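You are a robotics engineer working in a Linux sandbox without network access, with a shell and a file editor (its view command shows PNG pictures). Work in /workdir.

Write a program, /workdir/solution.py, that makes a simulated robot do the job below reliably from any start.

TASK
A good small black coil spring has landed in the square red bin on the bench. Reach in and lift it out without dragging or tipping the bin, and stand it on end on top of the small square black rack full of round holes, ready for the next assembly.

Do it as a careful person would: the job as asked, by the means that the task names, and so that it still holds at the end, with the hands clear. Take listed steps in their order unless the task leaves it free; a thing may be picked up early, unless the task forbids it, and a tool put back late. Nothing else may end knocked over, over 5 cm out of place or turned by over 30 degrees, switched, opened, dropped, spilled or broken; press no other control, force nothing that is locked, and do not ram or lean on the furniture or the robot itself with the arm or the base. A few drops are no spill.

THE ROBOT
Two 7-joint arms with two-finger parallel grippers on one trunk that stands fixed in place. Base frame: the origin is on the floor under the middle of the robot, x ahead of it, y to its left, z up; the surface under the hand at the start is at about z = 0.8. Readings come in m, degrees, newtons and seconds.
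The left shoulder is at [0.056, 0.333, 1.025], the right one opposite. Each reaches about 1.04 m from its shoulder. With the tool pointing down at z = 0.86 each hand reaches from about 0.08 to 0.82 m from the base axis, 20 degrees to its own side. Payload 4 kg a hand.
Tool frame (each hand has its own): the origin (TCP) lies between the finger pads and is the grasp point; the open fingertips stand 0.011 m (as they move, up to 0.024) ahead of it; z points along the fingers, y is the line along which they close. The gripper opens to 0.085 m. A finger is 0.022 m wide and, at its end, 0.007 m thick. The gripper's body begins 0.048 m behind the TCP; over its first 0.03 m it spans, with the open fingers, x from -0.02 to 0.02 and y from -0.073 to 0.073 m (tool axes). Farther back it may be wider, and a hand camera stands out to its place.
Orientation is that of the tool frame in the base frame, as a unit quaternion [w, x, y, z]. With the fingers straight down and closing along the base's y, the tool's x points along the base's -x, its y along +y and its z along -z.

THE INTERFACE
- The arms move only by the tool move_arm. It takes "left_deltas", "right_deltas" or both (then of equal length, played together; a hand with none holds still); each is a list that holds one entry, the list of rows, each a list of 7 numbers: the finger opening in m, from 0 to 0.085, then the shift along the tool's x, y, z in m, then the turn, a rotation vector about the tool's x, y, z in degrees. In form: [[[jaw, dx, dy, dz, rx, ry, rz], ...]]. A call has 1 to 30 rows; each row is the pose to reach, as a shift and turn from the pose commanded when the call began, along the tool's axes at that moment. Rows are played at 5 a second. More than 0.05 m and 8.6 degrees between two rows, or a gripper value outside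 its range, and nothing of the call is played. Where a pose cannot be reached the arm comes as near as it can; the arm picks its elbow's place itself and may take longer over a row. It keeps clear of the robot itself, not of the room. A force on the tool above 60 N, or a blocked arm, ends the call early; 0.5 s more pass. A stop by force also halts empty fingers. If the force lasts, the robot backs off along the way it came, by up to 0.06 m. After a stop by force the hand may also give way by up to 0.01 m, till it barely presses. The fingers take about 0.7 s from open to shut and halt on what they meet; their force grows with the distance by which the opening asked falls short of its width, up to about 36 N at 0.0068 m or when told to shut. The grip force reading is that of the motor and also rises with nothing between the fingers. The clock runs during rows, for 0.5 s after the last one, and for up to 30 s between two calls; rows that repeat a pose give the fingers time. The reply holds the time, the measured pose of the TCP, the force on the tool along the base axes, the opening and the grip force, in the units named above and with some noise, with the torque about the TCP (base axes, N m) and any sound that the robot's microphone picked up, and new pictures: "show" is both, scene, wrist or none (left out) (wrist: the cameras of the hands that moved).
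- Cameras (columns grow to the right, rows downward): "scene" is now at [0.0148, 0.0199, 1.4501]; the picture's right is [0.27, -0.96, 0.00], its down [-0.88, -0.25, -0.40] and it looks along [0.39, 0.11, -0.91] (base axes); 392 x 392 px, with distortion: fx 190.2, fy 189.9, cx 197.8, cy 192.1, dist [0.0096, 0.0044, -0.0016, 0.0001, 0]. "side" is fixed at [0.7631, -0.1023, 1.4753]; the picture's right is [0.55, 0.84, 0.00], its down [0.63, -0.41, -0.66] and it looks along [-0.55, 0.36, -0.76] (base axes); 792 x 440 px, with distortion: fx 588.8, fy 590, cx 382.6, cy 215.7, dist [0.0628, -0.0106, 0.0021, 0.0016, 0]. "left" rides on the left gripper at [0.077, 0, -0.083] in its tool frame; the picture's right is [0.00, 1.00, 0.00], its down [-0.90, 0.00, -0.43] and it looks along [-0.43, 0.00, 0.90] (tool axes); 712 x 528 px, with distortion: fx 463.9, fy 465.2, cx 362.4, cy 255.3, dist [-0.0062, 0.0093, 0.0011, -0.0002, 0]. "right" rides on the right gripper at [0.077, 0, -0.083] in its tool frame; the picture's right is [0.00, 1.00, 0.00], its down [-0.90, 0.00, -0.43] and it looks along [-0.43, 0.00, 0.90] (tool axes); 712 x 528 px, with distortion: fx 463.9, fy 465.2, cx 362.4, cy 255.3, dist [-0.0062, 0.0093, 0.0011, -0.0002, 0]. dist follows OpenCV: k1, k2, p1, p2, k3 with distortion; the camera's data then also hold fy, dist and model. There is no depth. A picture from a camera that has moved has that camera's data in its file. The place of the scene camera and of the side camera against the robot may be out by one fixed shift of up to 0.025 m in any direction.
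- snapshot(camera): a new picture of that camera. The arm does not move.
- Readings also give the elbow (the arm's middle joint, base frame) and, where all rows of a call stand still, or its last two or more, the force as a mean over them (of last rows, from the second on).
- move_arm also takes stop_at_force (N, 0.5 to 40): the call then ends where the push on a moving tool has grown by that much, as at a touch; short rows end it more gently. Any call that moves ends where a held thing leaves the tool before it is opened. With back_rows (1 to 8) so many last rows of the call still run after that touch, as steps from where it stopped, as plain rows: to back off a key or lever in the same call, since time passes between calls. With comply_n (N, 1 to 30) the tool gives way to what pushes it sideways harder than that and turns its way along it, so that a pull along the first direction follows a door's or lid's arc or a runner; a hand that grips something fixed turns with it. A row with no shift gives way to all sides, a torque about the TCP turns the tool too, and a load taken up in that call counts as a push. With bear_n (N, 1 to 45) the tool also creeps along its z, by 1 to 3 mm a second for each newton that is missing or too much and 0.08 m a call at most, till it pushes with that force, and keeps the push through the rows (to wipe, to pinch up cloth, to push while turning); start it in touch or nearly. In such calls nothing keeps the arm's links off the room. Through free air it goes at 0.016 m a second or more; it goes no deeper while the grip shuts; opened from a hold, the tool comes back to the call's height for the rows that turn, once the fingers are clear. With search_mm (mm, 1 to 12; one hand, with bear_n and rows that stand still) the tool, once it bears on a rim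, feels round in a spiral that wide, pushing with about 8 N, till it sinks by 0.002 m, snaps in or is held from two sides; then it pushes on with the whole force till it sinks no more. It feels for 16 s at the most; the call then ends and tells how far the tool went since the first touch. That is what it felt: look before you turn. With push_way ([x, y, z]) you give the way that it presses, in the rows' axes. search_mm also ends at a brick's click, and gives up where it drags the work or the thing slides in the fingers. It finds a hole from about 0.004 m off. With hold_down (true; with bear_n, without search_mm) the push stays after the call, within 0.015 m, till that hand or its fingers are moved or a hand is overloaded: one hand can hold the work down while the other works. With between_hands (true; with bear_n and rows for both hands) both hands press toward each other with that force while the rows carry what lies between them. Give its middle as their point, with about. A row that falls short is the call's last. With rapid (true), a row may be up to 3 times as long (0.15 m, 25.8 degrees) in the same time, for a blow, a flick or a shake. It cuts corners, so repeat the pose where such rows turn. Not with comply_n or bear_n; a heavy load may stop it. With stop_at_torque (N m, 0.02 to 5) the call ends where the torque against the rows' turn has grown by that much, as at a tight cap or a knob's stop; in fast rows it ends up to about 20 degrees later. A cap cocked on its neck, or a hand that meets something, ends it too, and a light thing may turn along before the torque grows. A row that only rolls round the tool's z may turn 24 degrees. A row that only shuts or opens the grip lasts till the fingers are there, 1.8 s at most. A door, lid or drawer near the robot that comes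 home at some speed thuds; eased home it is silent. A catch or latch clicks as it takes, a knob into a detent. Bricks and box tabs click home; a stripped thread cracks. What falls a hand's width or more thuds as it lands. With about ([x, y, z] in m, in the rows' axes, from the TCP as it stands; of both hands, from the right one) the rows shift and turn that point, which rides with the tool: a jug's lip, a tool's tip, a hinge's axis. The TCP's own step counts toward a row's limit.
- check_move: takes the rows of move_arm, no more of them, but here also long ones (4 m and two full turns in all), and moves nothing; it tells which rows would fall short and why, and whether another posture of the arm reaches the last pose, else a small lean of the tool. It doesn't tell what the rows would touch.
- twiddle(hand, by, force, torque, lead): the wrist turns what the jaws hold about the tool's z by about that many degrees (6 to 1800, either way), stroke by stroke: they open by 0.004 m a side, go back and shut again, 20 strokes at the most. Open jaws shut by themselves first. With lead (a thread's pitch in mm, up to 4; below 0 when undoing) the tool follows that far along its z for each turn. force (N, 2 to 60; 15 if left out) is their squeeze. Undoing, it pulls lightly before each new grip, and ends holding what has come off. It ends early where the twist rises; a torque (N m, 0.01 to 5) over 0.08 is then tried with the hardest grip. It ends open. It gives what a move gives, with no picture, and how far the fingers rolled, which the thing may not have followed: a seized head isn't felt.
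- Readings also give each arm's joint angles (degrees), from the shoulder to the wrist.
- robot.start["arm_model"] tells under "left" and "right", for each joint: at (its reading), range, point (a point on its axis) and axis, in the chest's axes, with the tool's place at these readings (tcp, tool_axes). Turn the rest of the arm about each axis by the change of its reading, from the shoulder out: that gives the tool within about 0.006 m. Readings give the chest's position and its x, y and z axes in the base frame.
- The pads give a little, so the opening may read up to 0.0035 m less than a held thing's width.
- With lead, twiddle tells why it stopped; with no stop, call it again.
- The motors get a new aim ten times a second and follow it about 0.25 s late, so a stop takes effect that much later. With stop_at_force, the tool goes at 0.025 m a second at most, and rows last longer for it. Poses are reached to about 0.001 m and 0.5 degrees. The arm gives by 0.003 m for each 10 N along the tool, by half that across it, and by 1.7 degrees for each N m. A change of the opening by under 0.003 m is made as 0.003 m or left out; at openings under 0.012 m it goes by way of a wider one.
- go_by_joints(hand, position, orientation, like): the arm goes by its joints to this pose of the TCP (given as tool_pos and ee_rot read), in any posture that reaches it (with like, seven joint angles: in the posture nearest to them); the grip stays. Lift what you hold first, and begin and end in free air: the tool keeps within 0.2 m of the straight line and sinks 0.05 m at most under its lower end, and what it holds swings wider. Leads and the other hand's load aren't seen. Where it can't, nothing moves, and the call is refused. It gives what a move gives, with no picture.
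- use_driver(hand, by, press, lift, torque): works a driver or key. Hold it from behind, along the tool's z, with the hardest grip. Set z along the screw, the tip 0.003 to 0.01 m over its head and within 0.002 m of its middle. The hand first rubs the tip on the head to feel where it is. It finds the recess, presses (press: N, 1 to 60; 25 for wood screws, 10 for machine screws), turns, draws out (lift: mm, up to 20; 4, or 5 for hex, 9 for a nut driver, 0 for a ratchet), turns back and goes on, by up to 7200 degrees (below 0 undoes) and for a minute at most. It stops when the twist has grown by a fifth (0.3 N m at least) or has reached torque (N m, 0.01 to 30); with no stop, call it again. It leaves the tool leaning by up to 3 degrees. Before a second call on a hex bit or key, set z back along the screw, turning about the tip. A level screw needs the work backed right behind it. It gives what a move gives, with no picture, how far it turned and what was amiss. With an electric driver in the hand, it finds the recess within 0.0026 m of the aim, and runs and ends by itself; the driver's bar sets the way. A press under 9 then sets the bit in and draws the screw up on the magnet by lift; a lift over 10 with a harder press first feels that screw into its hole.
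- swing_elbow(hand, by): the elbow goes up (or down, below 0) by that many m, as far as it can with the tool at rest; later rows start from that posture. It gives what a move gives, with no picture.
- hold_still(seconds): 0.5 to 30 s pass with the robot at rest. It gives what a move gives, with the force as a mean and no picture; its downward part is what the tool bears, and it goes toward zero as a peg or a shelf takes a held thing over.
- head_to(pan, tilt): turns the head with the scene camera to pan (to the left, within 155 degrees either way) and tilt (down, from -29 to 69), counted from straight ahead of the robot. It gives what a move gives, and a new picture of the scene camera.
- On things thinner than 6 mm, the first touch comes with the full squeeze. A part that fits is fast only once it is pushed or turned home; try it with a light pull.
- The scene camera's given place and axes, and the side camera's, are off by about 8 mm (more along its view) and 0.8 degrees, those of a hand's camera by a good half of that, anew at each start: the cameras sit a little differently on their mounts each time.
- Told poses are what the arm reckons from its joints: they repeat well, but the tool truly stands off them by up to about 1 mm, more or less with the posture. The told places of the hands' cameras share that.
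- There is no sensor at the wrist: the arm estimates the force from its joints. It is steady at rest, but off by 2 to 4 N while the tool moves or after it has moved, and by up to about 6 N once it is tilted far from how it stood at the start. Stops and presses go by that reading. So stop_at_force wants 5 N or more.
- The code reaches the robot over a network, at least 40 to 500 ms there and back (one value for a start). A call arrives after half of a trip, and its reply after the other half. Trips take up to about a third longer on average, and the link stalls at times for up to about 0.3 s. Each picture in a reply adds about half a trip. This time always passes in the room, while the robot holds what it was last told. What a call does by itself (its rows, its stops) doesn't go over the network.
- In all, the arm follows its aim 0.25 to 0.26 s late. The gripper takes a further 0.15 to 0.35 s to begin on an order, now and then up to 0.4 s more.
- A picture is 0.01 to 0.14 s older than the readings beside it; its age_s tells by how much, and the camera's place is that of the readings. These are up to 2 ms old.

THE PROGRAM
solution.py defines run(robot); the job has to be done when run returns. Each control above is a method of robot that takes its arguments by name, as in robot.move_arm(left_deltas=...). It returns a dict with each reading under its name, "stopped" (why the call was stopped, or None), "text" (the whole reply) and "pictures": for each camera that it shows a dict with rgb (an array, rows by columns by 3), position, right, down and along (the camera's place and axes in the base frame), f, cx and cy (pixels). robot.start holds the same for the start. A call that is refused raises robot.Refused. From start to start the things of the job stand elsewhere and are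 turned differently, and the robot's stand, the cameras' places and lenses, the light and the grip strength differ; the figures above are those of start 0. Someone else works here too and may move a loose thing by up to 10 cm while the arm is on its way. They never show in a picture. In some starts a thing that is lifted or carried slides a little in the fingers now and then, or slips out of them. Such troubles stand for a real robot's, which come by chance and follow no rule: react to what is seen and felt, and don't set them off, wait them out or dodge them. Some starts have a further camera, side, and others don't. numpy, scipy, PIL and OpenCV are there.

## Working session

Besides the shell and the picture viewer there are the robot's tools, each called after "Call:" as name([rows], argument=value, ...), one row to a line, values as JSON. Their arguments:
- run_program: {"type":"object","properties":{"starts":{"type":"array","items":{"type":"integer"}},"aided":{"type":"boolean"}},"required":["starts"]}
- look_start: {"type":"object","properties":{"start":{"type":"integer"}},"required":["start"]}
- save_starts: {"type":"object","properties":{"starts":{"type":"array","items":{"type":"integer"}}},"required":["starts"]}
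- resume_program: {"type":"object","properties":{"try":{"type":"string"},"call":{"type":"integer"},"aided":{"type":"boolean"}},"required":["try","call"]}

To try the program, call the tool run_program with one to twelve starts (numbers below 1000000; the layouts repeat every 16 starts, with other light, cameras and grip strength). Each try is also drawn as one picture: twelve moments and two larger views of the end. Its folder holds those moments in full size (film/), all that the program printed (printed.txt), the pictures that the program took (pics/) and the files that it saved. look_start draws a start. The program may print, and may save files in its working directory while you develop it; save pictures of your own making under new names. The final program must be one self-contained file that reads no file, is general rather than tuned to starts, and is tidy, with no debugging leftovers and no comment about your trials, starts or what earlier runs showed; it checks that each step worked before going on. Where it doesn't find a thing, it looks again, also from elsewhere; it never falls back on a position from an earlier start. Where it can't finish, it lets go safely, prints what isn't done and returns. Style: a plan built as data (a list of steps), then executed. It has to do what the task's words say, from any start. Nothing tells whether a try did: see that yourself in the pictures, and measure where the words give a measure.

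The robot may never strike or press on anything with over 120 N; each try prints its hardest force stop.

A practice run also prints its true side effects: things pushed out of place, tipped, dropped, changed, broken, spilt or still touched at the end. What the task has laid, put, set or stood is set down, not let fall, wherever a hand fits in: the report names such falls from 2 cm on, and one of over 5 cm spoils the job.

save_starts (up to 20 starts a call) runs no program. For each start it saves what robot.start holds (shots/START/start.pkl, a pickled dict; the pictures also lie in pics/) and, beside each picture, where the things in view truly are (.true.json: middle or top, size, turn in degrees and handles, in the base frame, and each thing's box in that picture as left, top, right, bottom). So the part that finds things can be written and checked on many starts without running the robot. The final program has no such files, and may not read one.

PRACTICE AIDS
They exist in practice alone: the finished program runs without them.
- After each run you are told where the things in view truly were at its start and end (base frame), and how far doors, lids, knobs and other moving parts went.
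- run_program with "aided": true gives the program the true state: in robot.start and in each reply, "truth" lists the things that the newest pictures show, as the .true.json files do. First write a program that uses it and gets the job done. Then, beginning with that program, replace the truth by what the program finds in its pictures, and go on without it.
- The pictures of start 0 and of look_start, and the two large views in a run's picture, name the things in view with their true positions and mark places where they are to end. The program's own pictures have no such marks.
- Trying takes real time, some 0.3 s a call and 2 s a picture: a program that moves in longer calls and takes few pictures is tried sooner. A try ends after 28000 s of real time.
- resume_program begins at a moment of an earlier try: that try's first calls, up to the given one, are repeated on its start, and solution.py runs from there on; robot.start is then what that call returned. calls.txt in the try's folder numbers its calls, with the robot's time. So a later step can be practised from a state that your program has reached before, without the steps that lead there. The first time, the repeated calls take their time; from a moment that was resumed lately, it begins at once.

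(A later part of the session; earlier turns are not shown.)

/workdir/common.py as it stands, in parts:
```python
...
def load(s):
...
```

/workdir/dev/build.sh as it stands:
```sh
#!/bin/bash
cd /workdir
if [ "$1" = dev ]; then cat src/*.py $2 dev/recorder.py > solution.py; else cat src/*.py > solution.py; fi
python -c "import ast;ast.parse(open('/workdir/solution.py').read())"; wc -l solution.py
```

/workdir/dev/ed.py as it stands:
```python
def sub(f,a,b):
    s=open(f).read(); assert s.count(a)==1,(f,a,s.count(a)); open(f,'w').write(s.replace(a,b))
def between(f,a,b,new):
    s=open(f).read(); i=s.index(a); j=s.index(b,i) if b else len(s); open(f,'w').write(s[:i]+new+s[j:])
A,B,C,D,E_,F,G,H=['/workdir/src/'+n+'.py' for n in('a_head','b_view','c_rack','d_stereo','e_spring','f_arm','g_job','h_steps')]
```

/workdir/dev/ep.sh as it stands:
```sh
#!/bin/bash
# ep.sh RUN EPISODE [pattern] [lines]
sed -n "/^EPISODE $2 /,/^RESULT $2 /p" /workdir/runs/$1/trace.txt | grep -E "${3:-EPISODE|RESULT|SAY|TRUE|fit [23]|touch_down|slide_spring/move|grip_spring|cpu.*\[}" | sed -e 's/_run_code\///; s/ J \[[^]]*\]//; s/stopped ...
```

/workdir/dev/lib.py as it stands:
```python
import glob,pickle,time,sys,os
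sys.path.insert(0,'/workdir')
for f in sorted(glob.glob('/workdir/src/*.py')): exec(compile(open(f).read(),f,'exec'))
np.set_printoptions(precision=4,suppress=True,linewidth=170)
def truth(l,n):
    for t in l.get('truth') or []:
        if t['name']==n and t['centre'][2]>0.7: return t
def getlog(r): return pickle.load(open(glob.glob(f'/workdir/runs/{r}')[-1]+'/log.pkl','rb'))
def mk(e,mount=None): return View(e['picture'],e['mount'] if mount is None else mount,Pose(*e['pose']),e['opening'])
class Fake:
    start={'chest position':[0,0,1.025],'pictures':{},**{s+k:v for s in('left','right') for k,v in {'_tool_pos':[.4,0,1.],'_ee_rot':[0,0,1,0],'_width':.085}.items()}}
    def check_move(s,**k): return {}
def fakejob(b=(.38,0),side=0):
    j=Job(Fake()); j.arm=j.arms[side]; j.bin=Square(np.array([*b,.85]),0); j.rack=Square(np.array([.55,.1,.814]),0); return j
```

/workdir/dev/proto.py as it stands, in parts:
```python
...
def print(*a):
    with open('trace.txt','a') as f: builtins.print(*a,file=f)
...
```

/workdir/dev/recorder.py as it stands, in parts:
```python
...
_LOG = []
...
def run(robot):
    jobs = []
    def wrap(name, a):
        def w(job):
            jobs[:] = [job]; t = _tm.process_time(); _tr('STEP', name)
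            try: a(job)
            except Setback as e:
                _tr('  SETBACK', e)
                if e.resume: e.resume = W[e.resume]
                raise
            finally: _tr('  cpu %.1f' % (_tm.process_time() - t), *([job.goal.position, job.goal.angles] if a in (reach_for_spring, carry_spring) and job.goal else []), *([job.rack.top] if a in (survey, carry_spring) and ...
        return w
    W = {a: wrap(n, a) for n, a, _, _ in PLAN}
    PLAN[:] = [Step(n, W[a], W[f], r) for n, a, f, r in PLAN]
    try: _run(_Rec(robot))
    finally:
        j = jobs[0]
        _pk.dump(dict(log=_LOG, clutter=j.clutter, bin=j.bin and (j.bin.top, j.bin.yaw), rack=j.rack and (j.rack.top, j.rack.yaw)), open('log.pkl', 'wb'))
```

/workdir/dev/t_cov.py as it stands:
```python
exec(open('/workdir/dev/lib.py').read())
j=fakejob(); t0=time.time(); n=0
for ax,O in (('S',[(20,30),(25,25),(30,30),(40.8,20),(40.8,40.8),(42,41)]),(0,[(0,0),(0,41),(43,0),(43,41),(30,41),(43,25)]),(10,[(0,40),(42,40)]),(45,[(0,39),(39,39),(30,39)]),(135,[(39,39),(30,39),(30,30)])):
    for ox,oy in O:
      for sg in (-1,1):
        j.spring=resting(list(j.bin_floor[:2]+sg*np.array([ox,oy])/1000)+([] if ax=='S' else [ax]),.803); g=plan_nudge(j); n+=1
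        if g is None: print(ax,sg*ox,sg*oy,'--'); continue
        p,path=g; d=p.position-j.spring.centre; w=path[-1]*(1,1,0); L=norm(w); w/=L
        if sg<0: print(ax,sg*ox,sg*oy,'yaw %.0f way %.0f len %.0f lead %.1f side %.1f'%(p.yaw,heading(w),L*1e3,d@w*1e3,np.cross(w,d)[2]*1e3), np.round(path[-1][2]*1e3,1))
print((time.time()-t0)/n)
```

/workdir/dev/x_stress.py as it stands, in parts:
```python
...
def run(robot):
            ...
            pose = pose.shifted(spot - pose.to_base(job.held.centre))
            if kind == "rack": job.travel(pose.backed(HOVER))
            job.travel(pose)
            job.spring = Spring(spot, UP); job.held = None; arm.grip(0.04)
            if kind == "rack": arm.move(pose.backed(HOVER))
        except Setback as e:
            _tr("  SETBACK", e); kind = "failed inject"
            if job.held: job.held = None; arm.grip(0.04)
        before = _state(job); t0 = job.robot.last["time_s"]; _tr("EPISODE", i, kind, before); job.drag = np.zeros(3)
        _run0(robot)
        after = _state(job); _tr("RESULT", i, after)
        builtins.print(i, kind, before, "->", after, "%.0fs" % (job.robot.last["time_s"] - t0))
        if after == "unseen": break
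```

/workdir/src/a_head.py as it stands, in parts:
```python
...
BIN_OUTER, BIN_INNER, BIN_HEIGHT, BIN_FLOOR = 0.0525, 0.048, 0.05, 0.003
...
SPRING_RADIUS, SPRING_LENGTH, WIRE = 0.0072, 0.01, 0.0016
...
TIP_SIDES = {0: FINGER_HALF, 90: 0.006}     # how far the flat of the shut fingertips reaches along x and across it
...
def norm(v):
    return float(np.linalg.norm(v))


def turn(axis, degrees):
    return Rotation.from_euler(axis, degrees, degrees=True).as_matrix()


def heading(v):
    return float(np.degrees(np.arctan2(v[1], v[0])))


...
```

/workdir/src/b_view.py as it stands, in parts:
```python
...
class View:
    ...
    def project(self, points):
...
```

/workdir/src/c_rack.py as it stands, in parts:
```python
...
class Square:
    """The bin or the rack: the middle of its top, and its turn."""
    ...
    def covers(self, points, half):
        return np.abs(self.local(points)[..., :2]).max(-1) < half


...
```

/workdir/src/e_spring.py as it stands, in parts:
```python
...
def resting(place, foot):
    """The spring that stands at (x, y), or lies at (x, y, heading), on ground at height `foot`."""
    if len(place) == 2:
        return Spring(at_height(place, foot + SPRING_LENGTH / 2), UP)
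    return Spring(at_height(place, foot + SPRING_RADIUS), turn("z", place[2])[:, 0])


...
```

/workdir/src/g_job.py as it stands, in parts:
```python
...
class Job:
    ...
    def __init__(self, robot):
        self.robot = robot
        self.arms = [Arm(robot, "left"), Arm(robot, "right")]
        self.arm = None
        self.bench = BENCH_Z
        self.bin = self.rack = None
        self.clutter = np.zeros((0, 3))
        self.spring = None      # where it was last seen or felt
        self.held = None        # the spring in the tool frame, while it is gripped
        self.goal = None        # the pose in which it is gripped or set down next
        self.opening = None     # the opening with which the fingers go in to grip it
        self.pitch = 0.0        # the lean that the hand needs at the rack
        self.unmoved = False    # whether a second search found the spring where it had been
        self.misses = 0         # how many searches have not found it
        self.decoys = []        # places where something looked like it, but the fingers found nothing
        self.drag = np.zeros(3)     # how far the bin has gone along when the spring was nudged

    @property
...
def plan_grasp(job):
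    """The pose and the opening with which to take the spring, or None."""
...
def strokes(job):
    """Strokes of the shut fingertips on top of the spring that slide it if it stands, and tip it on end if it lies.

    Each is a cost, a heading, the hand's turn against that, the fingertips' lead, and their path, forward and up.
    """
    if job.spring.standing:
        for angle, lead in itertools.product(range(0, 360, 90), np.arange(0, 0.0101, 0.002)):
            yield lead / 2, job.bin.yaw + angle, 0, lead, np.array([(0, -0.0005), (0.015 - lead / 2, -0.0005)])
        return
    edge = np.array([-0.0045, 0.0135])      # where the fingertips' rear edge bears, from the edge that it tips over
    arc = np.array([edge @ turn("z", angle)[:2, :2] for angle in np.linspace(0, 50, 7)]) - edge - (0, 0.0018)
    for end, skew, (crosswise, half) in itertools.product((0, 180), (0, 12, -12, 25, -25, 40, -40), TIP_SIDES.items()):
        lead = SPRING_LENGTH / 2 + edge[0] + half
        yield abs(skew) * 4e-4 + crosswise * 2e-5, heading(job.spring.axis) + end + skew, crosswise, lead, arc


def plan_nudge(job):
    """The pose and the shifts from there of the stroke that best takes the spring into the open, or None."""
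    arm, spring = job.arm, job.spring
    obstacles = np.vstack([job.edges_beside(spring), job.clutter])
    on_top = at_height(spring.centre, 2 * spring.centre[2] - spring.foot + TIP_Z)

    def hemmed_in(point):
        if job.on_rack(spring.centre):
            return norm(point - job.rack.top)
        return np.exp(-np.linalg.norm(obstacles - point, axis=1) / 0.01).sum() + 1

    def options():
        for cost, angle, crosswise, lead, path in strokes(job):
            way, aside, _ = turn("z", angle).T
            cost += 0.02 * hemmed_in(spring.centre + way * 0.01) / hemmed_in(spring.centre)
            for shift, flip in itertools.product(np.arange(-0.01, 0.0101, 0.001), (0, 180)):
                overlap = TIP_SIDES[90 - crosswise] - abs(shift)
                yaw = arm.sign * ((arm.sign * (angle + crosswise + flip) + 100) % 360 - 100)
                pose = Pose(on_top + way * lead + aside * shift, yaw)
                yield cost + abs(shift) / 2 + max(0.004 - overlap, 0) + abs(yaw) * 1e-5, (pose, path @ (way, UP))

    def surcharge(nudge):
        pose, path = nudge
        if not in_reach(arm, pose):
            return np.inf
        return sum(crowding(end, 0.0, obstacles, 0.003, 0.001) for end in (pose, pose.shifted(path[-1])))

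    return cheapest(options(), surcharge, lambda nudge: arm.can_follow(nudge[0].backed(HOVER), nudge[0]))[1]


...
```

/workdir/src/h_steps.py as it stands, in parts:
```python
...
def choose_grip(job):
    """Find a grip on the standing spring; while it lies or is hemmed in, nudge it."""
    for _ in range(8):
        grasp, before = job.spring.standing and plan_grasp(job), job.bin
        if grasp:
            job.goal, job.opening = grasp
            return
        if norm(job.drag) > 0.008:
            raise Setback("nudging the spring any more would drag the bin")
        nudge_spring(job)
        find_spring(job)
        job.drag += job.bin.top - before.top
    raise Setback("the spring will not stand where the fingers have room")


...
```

Call:
run_program(starts=[46,57,59,60], aided=true)

```text
start 46: the program ran to its end; ended at 1005 s after 451 calls; force stops 0; side effects: spring tipped; picture: runs/022_start46/film.png
truly, at the start (base frame, m): coil spring middle [0.287, 0.05, 0.808], turned -90.0 degrees; black pin rack middle [0.558, 0.174, 0.807], turned 17.0 degrees; reject bin middle [0.287, 0.05, 0.825], turned -90.0 degrees; cylinder housing middle [0.442, 0.325, 0.814], turned -90.0 degrees; housing tray middle [0.442, 0.365, 0.814], turned -90.0 degrees; cylinder housing middle [0.442, 0.405, 0.814], turned -90.0 degrees; roller bearing middle [0.572, 0.325, 0.813], turned -90.0 degrees; bearing tray middle [0.572, 0.365, 0.814], turned -90.0 degrees; housing cap middle [0.427, 0.475, 0.825], turned -90.0 degrees; roller bearing middle [0.572, 0.405, 0.813], turned -90.0 degrees; assembled cylinder middle [0.427, 0.475, 0.811], turned -90.0 degrees; index card middle [0.422, 0.11, 0.801], turned -90.0 degrees; workpiece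 pallet middle [0.532, -0.21, 0.823], turned -90.0 degrees; housing cap middle [0.432, 0.55, 0.825], turned -90.0 degrees; assembled cylinder middle [0.432, 0.55, 0.811], turned -90.0 degrees; passed tray middle [0.567, 0.55, 0.814], turned -90.0 degrees
truly, at the end (base frame, m): coil spring middle [0.333, 0.108, 0.81], turned 93.0 degrees; black pin rack middle [0.558, 0.174, 0.807], turned 17.0 degrees; reject bin middle [0.291, 0.063, 0.825], turned -87.0 degrees; index card middle [0.422, 0.11, 0.801], turned -90.0 degrees; cylinder housing middle [0.442, 0.325, 0.814], turned -90.0 degrees; housing tray middle [0.442, 0.365, 0.814], turned -90.0 degrees; cylinder housing middle [0.442, 0.405, 0.814], turned -90.0 degrees; roller bearing middle [0.572, 0.325, 0.813], turned -90.0 degrees; workpiece pallet middle [0.532, -0.21, 0.823], turned -90.0 degrees; bearing tray middle [0.572, 0.365, 0.814], turned -90.0 degrees; housing cap middle [0.427, 0.475, 0.825], turned -90.0 degrees; assembled cylinder middle [0.427, 0.475, 0.811], turned -90.0 degrees; roller bearing middle [0.572, 0.405, 0.813], turned -90.0 degrees
truly, parts that move: left cupboard door turns from 0 (shut) to 110 (open) degrees: 0 at the start, 0 to 0 on the way, 0 at the end; right cupboard door turns from 0 (shut) to 110 (open) degrees: 0 at the start, 0 to 0 on the way, 0 at the end; magazine pusher slides from 0 (shut) to 52 (open) mm: -0 at the start, -0 to -0 on the way, -0 at the end
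first: rack[1. 0.] z0.819 tilt 0 axis 2 bin [0.287, 0.05]
0 bin bin[ 27. -36.] z0.810 tilt 90 axis 103 bin [0.287, 0.05] -> rack[-2.  0.] z0.819 tilt 0 axis 112 bin [0.288, 0.05] 130s
1 way bench[0.474 0.124] z0.807 tilt 90 axis 7 bin [0.288, 0.05] -> rack[ 0. -1.] z0.819 tilt 0 axis 111 bin [0.288, 0.05] 99s
2 bin bin[-25.  20.] z0.810 tilt 90 axis 65 bin [0.288, 0.05] -> rack[ 1. -1.] z0.819 tilt 0 axis 1 bin [0.289, 0.052] 104s
3 bin bin[17. 35.] z0.808 tilt 0 axis 164 bin [0.289, 0.052] -> rack[ 0. -0.] z0.819 tilt 0 axis 68 bin [0.289, 0.05] 91s
4 bin bin[44. 40.] z0.810 tilt 90 axis 179 bin [0.289, 0.05] -> bin[44. 44.] z0.810 tilt 90 axis 1 bin [0.291, 0.063] 226s

start 57: the program ran to its end; ended at 1187 s after 623 calls; force stops 0; side effects: spring tipped; spring is still touched; spring was dropped, not set down; picture: runs/022_start57/film.png
truly, at the start (base frame, m): coil spring middle [0.313, 0.0, 0.808], turned -90.0 degrees; black pin rack middle [0.437, 0.185, 0.807], turned 3.0 degrees; reject bin middle [0.313, 0.0, 0.825], turned -90.0 degrees; housing cap middle [0.453, 0.425, 0.825], turned -90.0 degrees; housing cap middle [0.458, 0.5, 0.825], turned -90.0 degrees; assembled cylinder middle [0.453, 0.425, 0.811], turned -90.0 degrees; assembled cylinder middle [0.458, 0.5, 0.811], turned -90.0 degrees; passed tray middle [0.593, 0.5, 0.814], turned -90.0 degrees; cylinder housing middle [0.468, 0.355, 0.814], turned -90.0 degrees; roller bearing middle [0.598, 0.355, 0.813], turned -90.0 degrees; housing tray middle [0.468, 0.315, 0.814], turned -90.0 degrees; bearing tray middle [0.598, 0.315, 0.814], turned -90.0 degrees; cylinder housing middle [0.458, 0.575, 0.812], turned -90.0 degrees; index card middle [0.448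, 0.06, 0.801], turned -90.0 degrees; cylinder housing middle [0.468, 0.275, 0.814], turned -90.0 degrees; roller bearing middle [0.598, 0.275, 0.813], turned -90.0 degrees
truly, at the end (base frame, m): coil spring middle [0.14, 0.161, 0.747], turned 16.0 degrees; black pin rack middle [0.437, 0.185, 0.807], turned 3.0 degrees; reject bin middle [0.317, 0.001, 0.825], turned -90.0 degrees; cylinder housing middle [0.468, 0.275, 0.814], turned -90.0 degrees; housing tray middle [0.468, 0.315, 0.814], turned -90.0 degrees; cylinder housing middle [0.468, 0.355, 0.814], turned -90.0 degrees; roller bearing middle [0.598, 0.275, 0.813], turned -90.0 degrees; housing cap middle [0.453, 0.425, 0.825], turned -90.0 degrees; index card middle [0.448, 0.06, 0.801], turned -90.0 degrees; bearing tray middle [0.598, 0.315, 0.814], turned -90.0 degrees; assembled cylinder middle [0.453, 0.425, 0.811], turned -90.0 degrees; roller bearing middle [0.598, 0.355, 0.813], turned -90.0 degrees; housing cap middle [0.458, 0.5, 0.825], turned -90.0 degrees; assembled cylinder middle [0.458, 0.5, 0.811], turned -90.0 degrees; passed tray middle [0.593, 0.5, 0.814], turned -90.0 degrees; workpiece pallet middle [0.532, -0.26, 0.823], turned -90.0 degrees
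truly, parts that move: tare button slides from 0 (shut) to 3 (open) mm: -0 at the start, -0 to -0 on the way, -0 at the end; left cupboard door turns from 0 (shut) to 110 (open) degrees: 0 at the start, 0 to 0 on the way, 0 at the end; right cupboard door turns from 0 (shut) to 110 (open) degrees: 0 at the start, 0 to 0 on the way, 0 at the end; magazine pusher slides from 0 (shut) to 52 (open) mm: -0 at the start, -0 to -0 on the way, -0 at the end
first: rack[-1. -0.] z0.819 tilt 0 axis 33 bin [0.313, 0.0]
0 bin bin[-42.  40.] z0.810 tilt 90 axis 68 bin [0.313, 0.0] -> rack[-1. -0.] z0.819 tilt 0 axis 59 bin [0.316, 0.0] 419s
1 bin bin[-10. -36.] z0.808 tilt 180 axis 165 bin [0.317, 0.0] -> rack[-1.  2.] z0.819 tilt 180 axis 157 bin [0.317, 0.001] 162s
2 bin unseen -> rack[-1. -0.] z0.819 tilt 180 axis 157 bin [0.317, 0.001] 50s
3 failed inject bench[0.14  0.161] z0.747 tilt 90 axis 106 bin [0.317, 0.001] -> bench[0.14  0.161] z0.747 tilt 90 axis 106 bin [0.317, 0.001] 261s
4 failed inject bench[0.14  0.161] z0.747 tilt 90 axis 106 bin [0.317, 0.001] -> bench[0.14  0.161] z0.747 tilt 90 axis 106 bin [0.317, 0.001] 10s

start 59: the program ran to its end; ended at 2007 s after 960 calls; force stops 0; side effects: spring tipped; spring was dropped, not set down; picture: runs/022_start59/film.png
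truly, at the start (base frame, m): coil spring middle [0.336, 0.05, 0.808], turned -90.0 degrees; black pin rack middle [0.502, -0.051, 0.807], turned -3.0 degrees; reject bin middle [0.336, 0.05, 0.825], turned -90.0 degrees; workpiece pallet middle [0.532, -0.21, 0.823], turned -90.0 degrees; index card middle [0.471, 0.11, 0.801], turned -90.0 degrees; cylinder housing middle [0.491, 0.325, 0.814], turned -90.0 degrees; cylinder housing middle [0.698, -0.144, 0.825], turned -90.0 degrees; housing tray middle [0.491, 0.365, 0.814], turned -90.0 degrees; magazine pusher middle [0.747, -0.147, 0.825], slid to -0.0 (shut 0.0, open 0.052); cylinder housing middle [0.491, 0.405, 0.814], turned -90.0 degrees; roller bearing middle [0.621, 0.325, 0.813], turned -90.0 degrees; clear spring tube middle [0.777, 0.009, 0.94], turned -90.0 degrees; bearing tray middle [0.621, 0.365, 0.814], turned -90.0 degrees; housing cap middle [0.476, 0.475, 0.825], turned -90.0 degrees; roller bearing middle [0.621, 0.405, 0.813], turned -90.0 degrees; assembled cylinder middle [0.476, 0.475, 0.811], turned -90.0 degrees
truly, at the end (base frame, m): coil spring middle [0.559, -0.017, 0.807], turned -175.0 degrees; black pin rack middle [0.502, -0.051, 0.807], turned -3.0 degrees; reject bin middle [0.336, 0.05, 0.825], turned -90.0 degrees; index card middle [0.471, 0.11, 0.801], turned -90.0 degrees; workpiece pallet middle [0.532, -0.21, 0.823], turned -90.0 degrees; cylinder housing middle [0.698, -0.144, 0.825], turned -90.0 degrees; clear spring tube middle [0.777, 0.009, 0.94], turned -90.0 degrees; magazine pusher middle [0.747, -0.147, 0.825], slid to -0.0 (shut 0.0, open 0.052); housing cap middle [0.476, 0.475, 0.825], turned -90.0 degrees; cylinder housing middle [0.491, 0.325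, 0.814], turned -90.0 degrees; cylinder housing middle [0.491, 0.405, 0.814], turned -90.0 degrees; housing tray middle [0.491, 0.365, 0.814], turned -90.0 degrees; assembled cylinder middle [0.476, 0.475, 0.811], turned -90.0 degrees; housing cap middle [0.481, 0.55, 0.825], turned -90.0 degrees; assembled cylinder middle [0.481, 0.55, 0.811], turned -90.0 degrees; roller bearing middle [0.621, 0.325, 0.813], turned -90.0 degrees
truly, parts that move: magazine pusher slides from 0 (shut) to 52 (open) mm: -0 at the start, -0 to -0 on the way, -0 at the end; robot arm waist turns from 0 (shut) to 120 (open) degrees: -0 at the start, -0 to -0 on the way, -0 at the end
first: rack[ 1. -0.] z0.819 tilt 0 axis 67 bin [0.336, 0.05]
0 way bench[ 0.559 -0.017] z0.807 tilt 90 axis 95 bin [0.336, 0.05] -> bench[ 0.559 -0.017] z0.807 tilt 90 axis 95 bin [0.336, 0.05] 457s
1 failed inject bench[ 0.559 -0.017] z0.807 tilt 90 axis 95 bin [0.336, 0.05] -> bench[ 0.559 -0.017] z0.807 tilt 90 axis 95 bin [0.336, 0.05] 524s
2 failed inject bench[ 0.559 -0.017] z0.807 tilt 90 axis 95 bin [0.336, 0.05] -> bench[ 0.559 -0.017] z0.807 tilt 90 axis 95 bin [0.336, 0.05] 152s
3 failed inject bench[ 0.559 -0.017] z0.807 tilt 90 axis 95 bin [0.336, 0.05] -> bench[ 0.559 -0.017] z0.807 tilt 90 axis 95 bin [0.336, 0.05] 343s
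4 failed inject bench[ 0.559 -0.017] z0.807 tilt 90 axis 95 bin [0.336, 0.05] -> bench[ 0.559 -0.017] z0.807 tilt 90 axis 95 bin [0.336, 0.05] 214s

start 60: the program ran to its end; ended at 675 s after 372 calls; force stops 0; side effects: none; picture: runs/022_start60/film.png
truly, at the start (base frame, m): coil spring middle [0.319, -0.05, 0.808], turned -90.0 degrees; black pin rack middle [0.702, -0.051, 0.807], turned 11.0 degrees; reject bin middle [0.319, -0.05, 0.825], turned -90.0 degrees; workpiece pallet middle [0.532, -0.31, 0.823], turned -90.0 degrees; cylinder housing middle [0.474, 0.225, 0.814], turned -90.0 degrees; housing tray middle [0.474, 0.265, 0.814], turned -90.0 degrees; roller bearing middle [0.604, 0.225, 0.813], turned -90.0 degrees; cylinder housing middle [0.474, 0.305, 0.814], turned -90.0 degrees; bearing tray middle [0.604, 0.265, 0.814], turned -90.0 degrees; roller bearing middle [0.604, 0.305, 0.813], turned -90.0 degrees; housing cap middle [0.459, 0.375, 0.825], turned -90.0 degrees; assembled cylinder middle [0.459, 0.375, 0.811], turned -90.0 degrees; cylinder housing middle [0.698, -0.244, 0.825], turned -90.0 degrees; index card middle [0.454, 0.01, 0.801], turned -90.0 degrees; housing cap middle [0.464, 0.45, 0.825], turned -90.0 degrees; magazine pusher middle [0.747, -0.247, 0.825], slid to -0.0 (shut 0.0, open 0.052)
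truly, at the end (base frame, m): coil spring middle [0.702, -0.05, 0.819], turned -52.0 degrees; black pin rack middle [0.702, -0.051, 0.807], turned 11.0 degrees; reject bin middle [0.317, -0.05, 0.825], turned -90.0 degrees; clear spring tube middle [0.777, -0.091, 0.94], turned -90.0 degrees; cylinder housing middle [0.698, -0.244, 0.825], turned -90.0 degrees; magazine pusher middle [0.747, -0.247, 0.825], slid to -0.0 (shut 0.0, open 0.052); index card middle [0.454, 0.01, 0.801], turned -90.0 degrees; short air hose middle [0.873, 0.142, 0.852]; roller bearing middle [0.604, 0.225, 0.813], turned -90.0 degrees; thin air hose middle [0.92, 0.137, 0.842]; workpiece pallet middle [0.532, -0.31, 0.823], turned -90.0 degrees; long air hose middle [0.916, 0.151, 0.852]; housing cap middle [0.459, 0.375, 0.825], turned -90.0 degrees; housing cap middle [0.464, 0.45, 0.825], turned -90.0 degrees; assembled cylinder middle [0.459, 0.375, 0.811], turned -90.0 degrees; cylinder housing middle [0.474, 0.305, 0.814], turned -90.0 degrees
truly, parts that move: magazine pusher slides from 0 (shut) to 52 (open) mm: -0 at the start, -0 to -0 on the way, -0 at the end; robot arm waist turns from 0 (shut) to 120 (open) degrees: -0 at the start, -0 to -0 on the way, -0 at the end
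first: rack[-0. -0.] z0.819 tilt 0 axis 105 bin [0.319, -0.05]
0 failed inject rack[-5.  3.] z0.819 tilt 0 axis 154 bin [0.319, -0.05] -> rack[-1.  1.] z0.819 tilt 0 axis 155 bin [0.319, -0.05] 61s
1 failed inject bench[ 0.648 -0.002] z0.805 tilt 180 axis 127 bin [0.319, -0.05] -> rack[ 1. -0.] z0.819 tilt 180 axis 82 bin [0.319, -0.05] 58s
2 failed inject rack[ 1. -0.] z0.819 tilt 180 axis 82 bin [0.319, -0.05] -> rack[ 1. -0.] z0.819 tilt 180 axis 82 bin [0.319, -0.05] 137s
3 failed inject bin[41.  9.] z0.808 tilt 0 axis 72 bin [0.318, -0.05] -> rack[-0.  0.] z0.819 tilt 0 axis 37 bin [0.317, -0.05] 113s
4 failed inject rack[-0. -0.] z0.819 tilt 0 axis 37 bin [0.317, -0.05] -> rack[0. 1.] z0.819 tilt 0 axis 38 bin [0.317, -0.05] 55s
```

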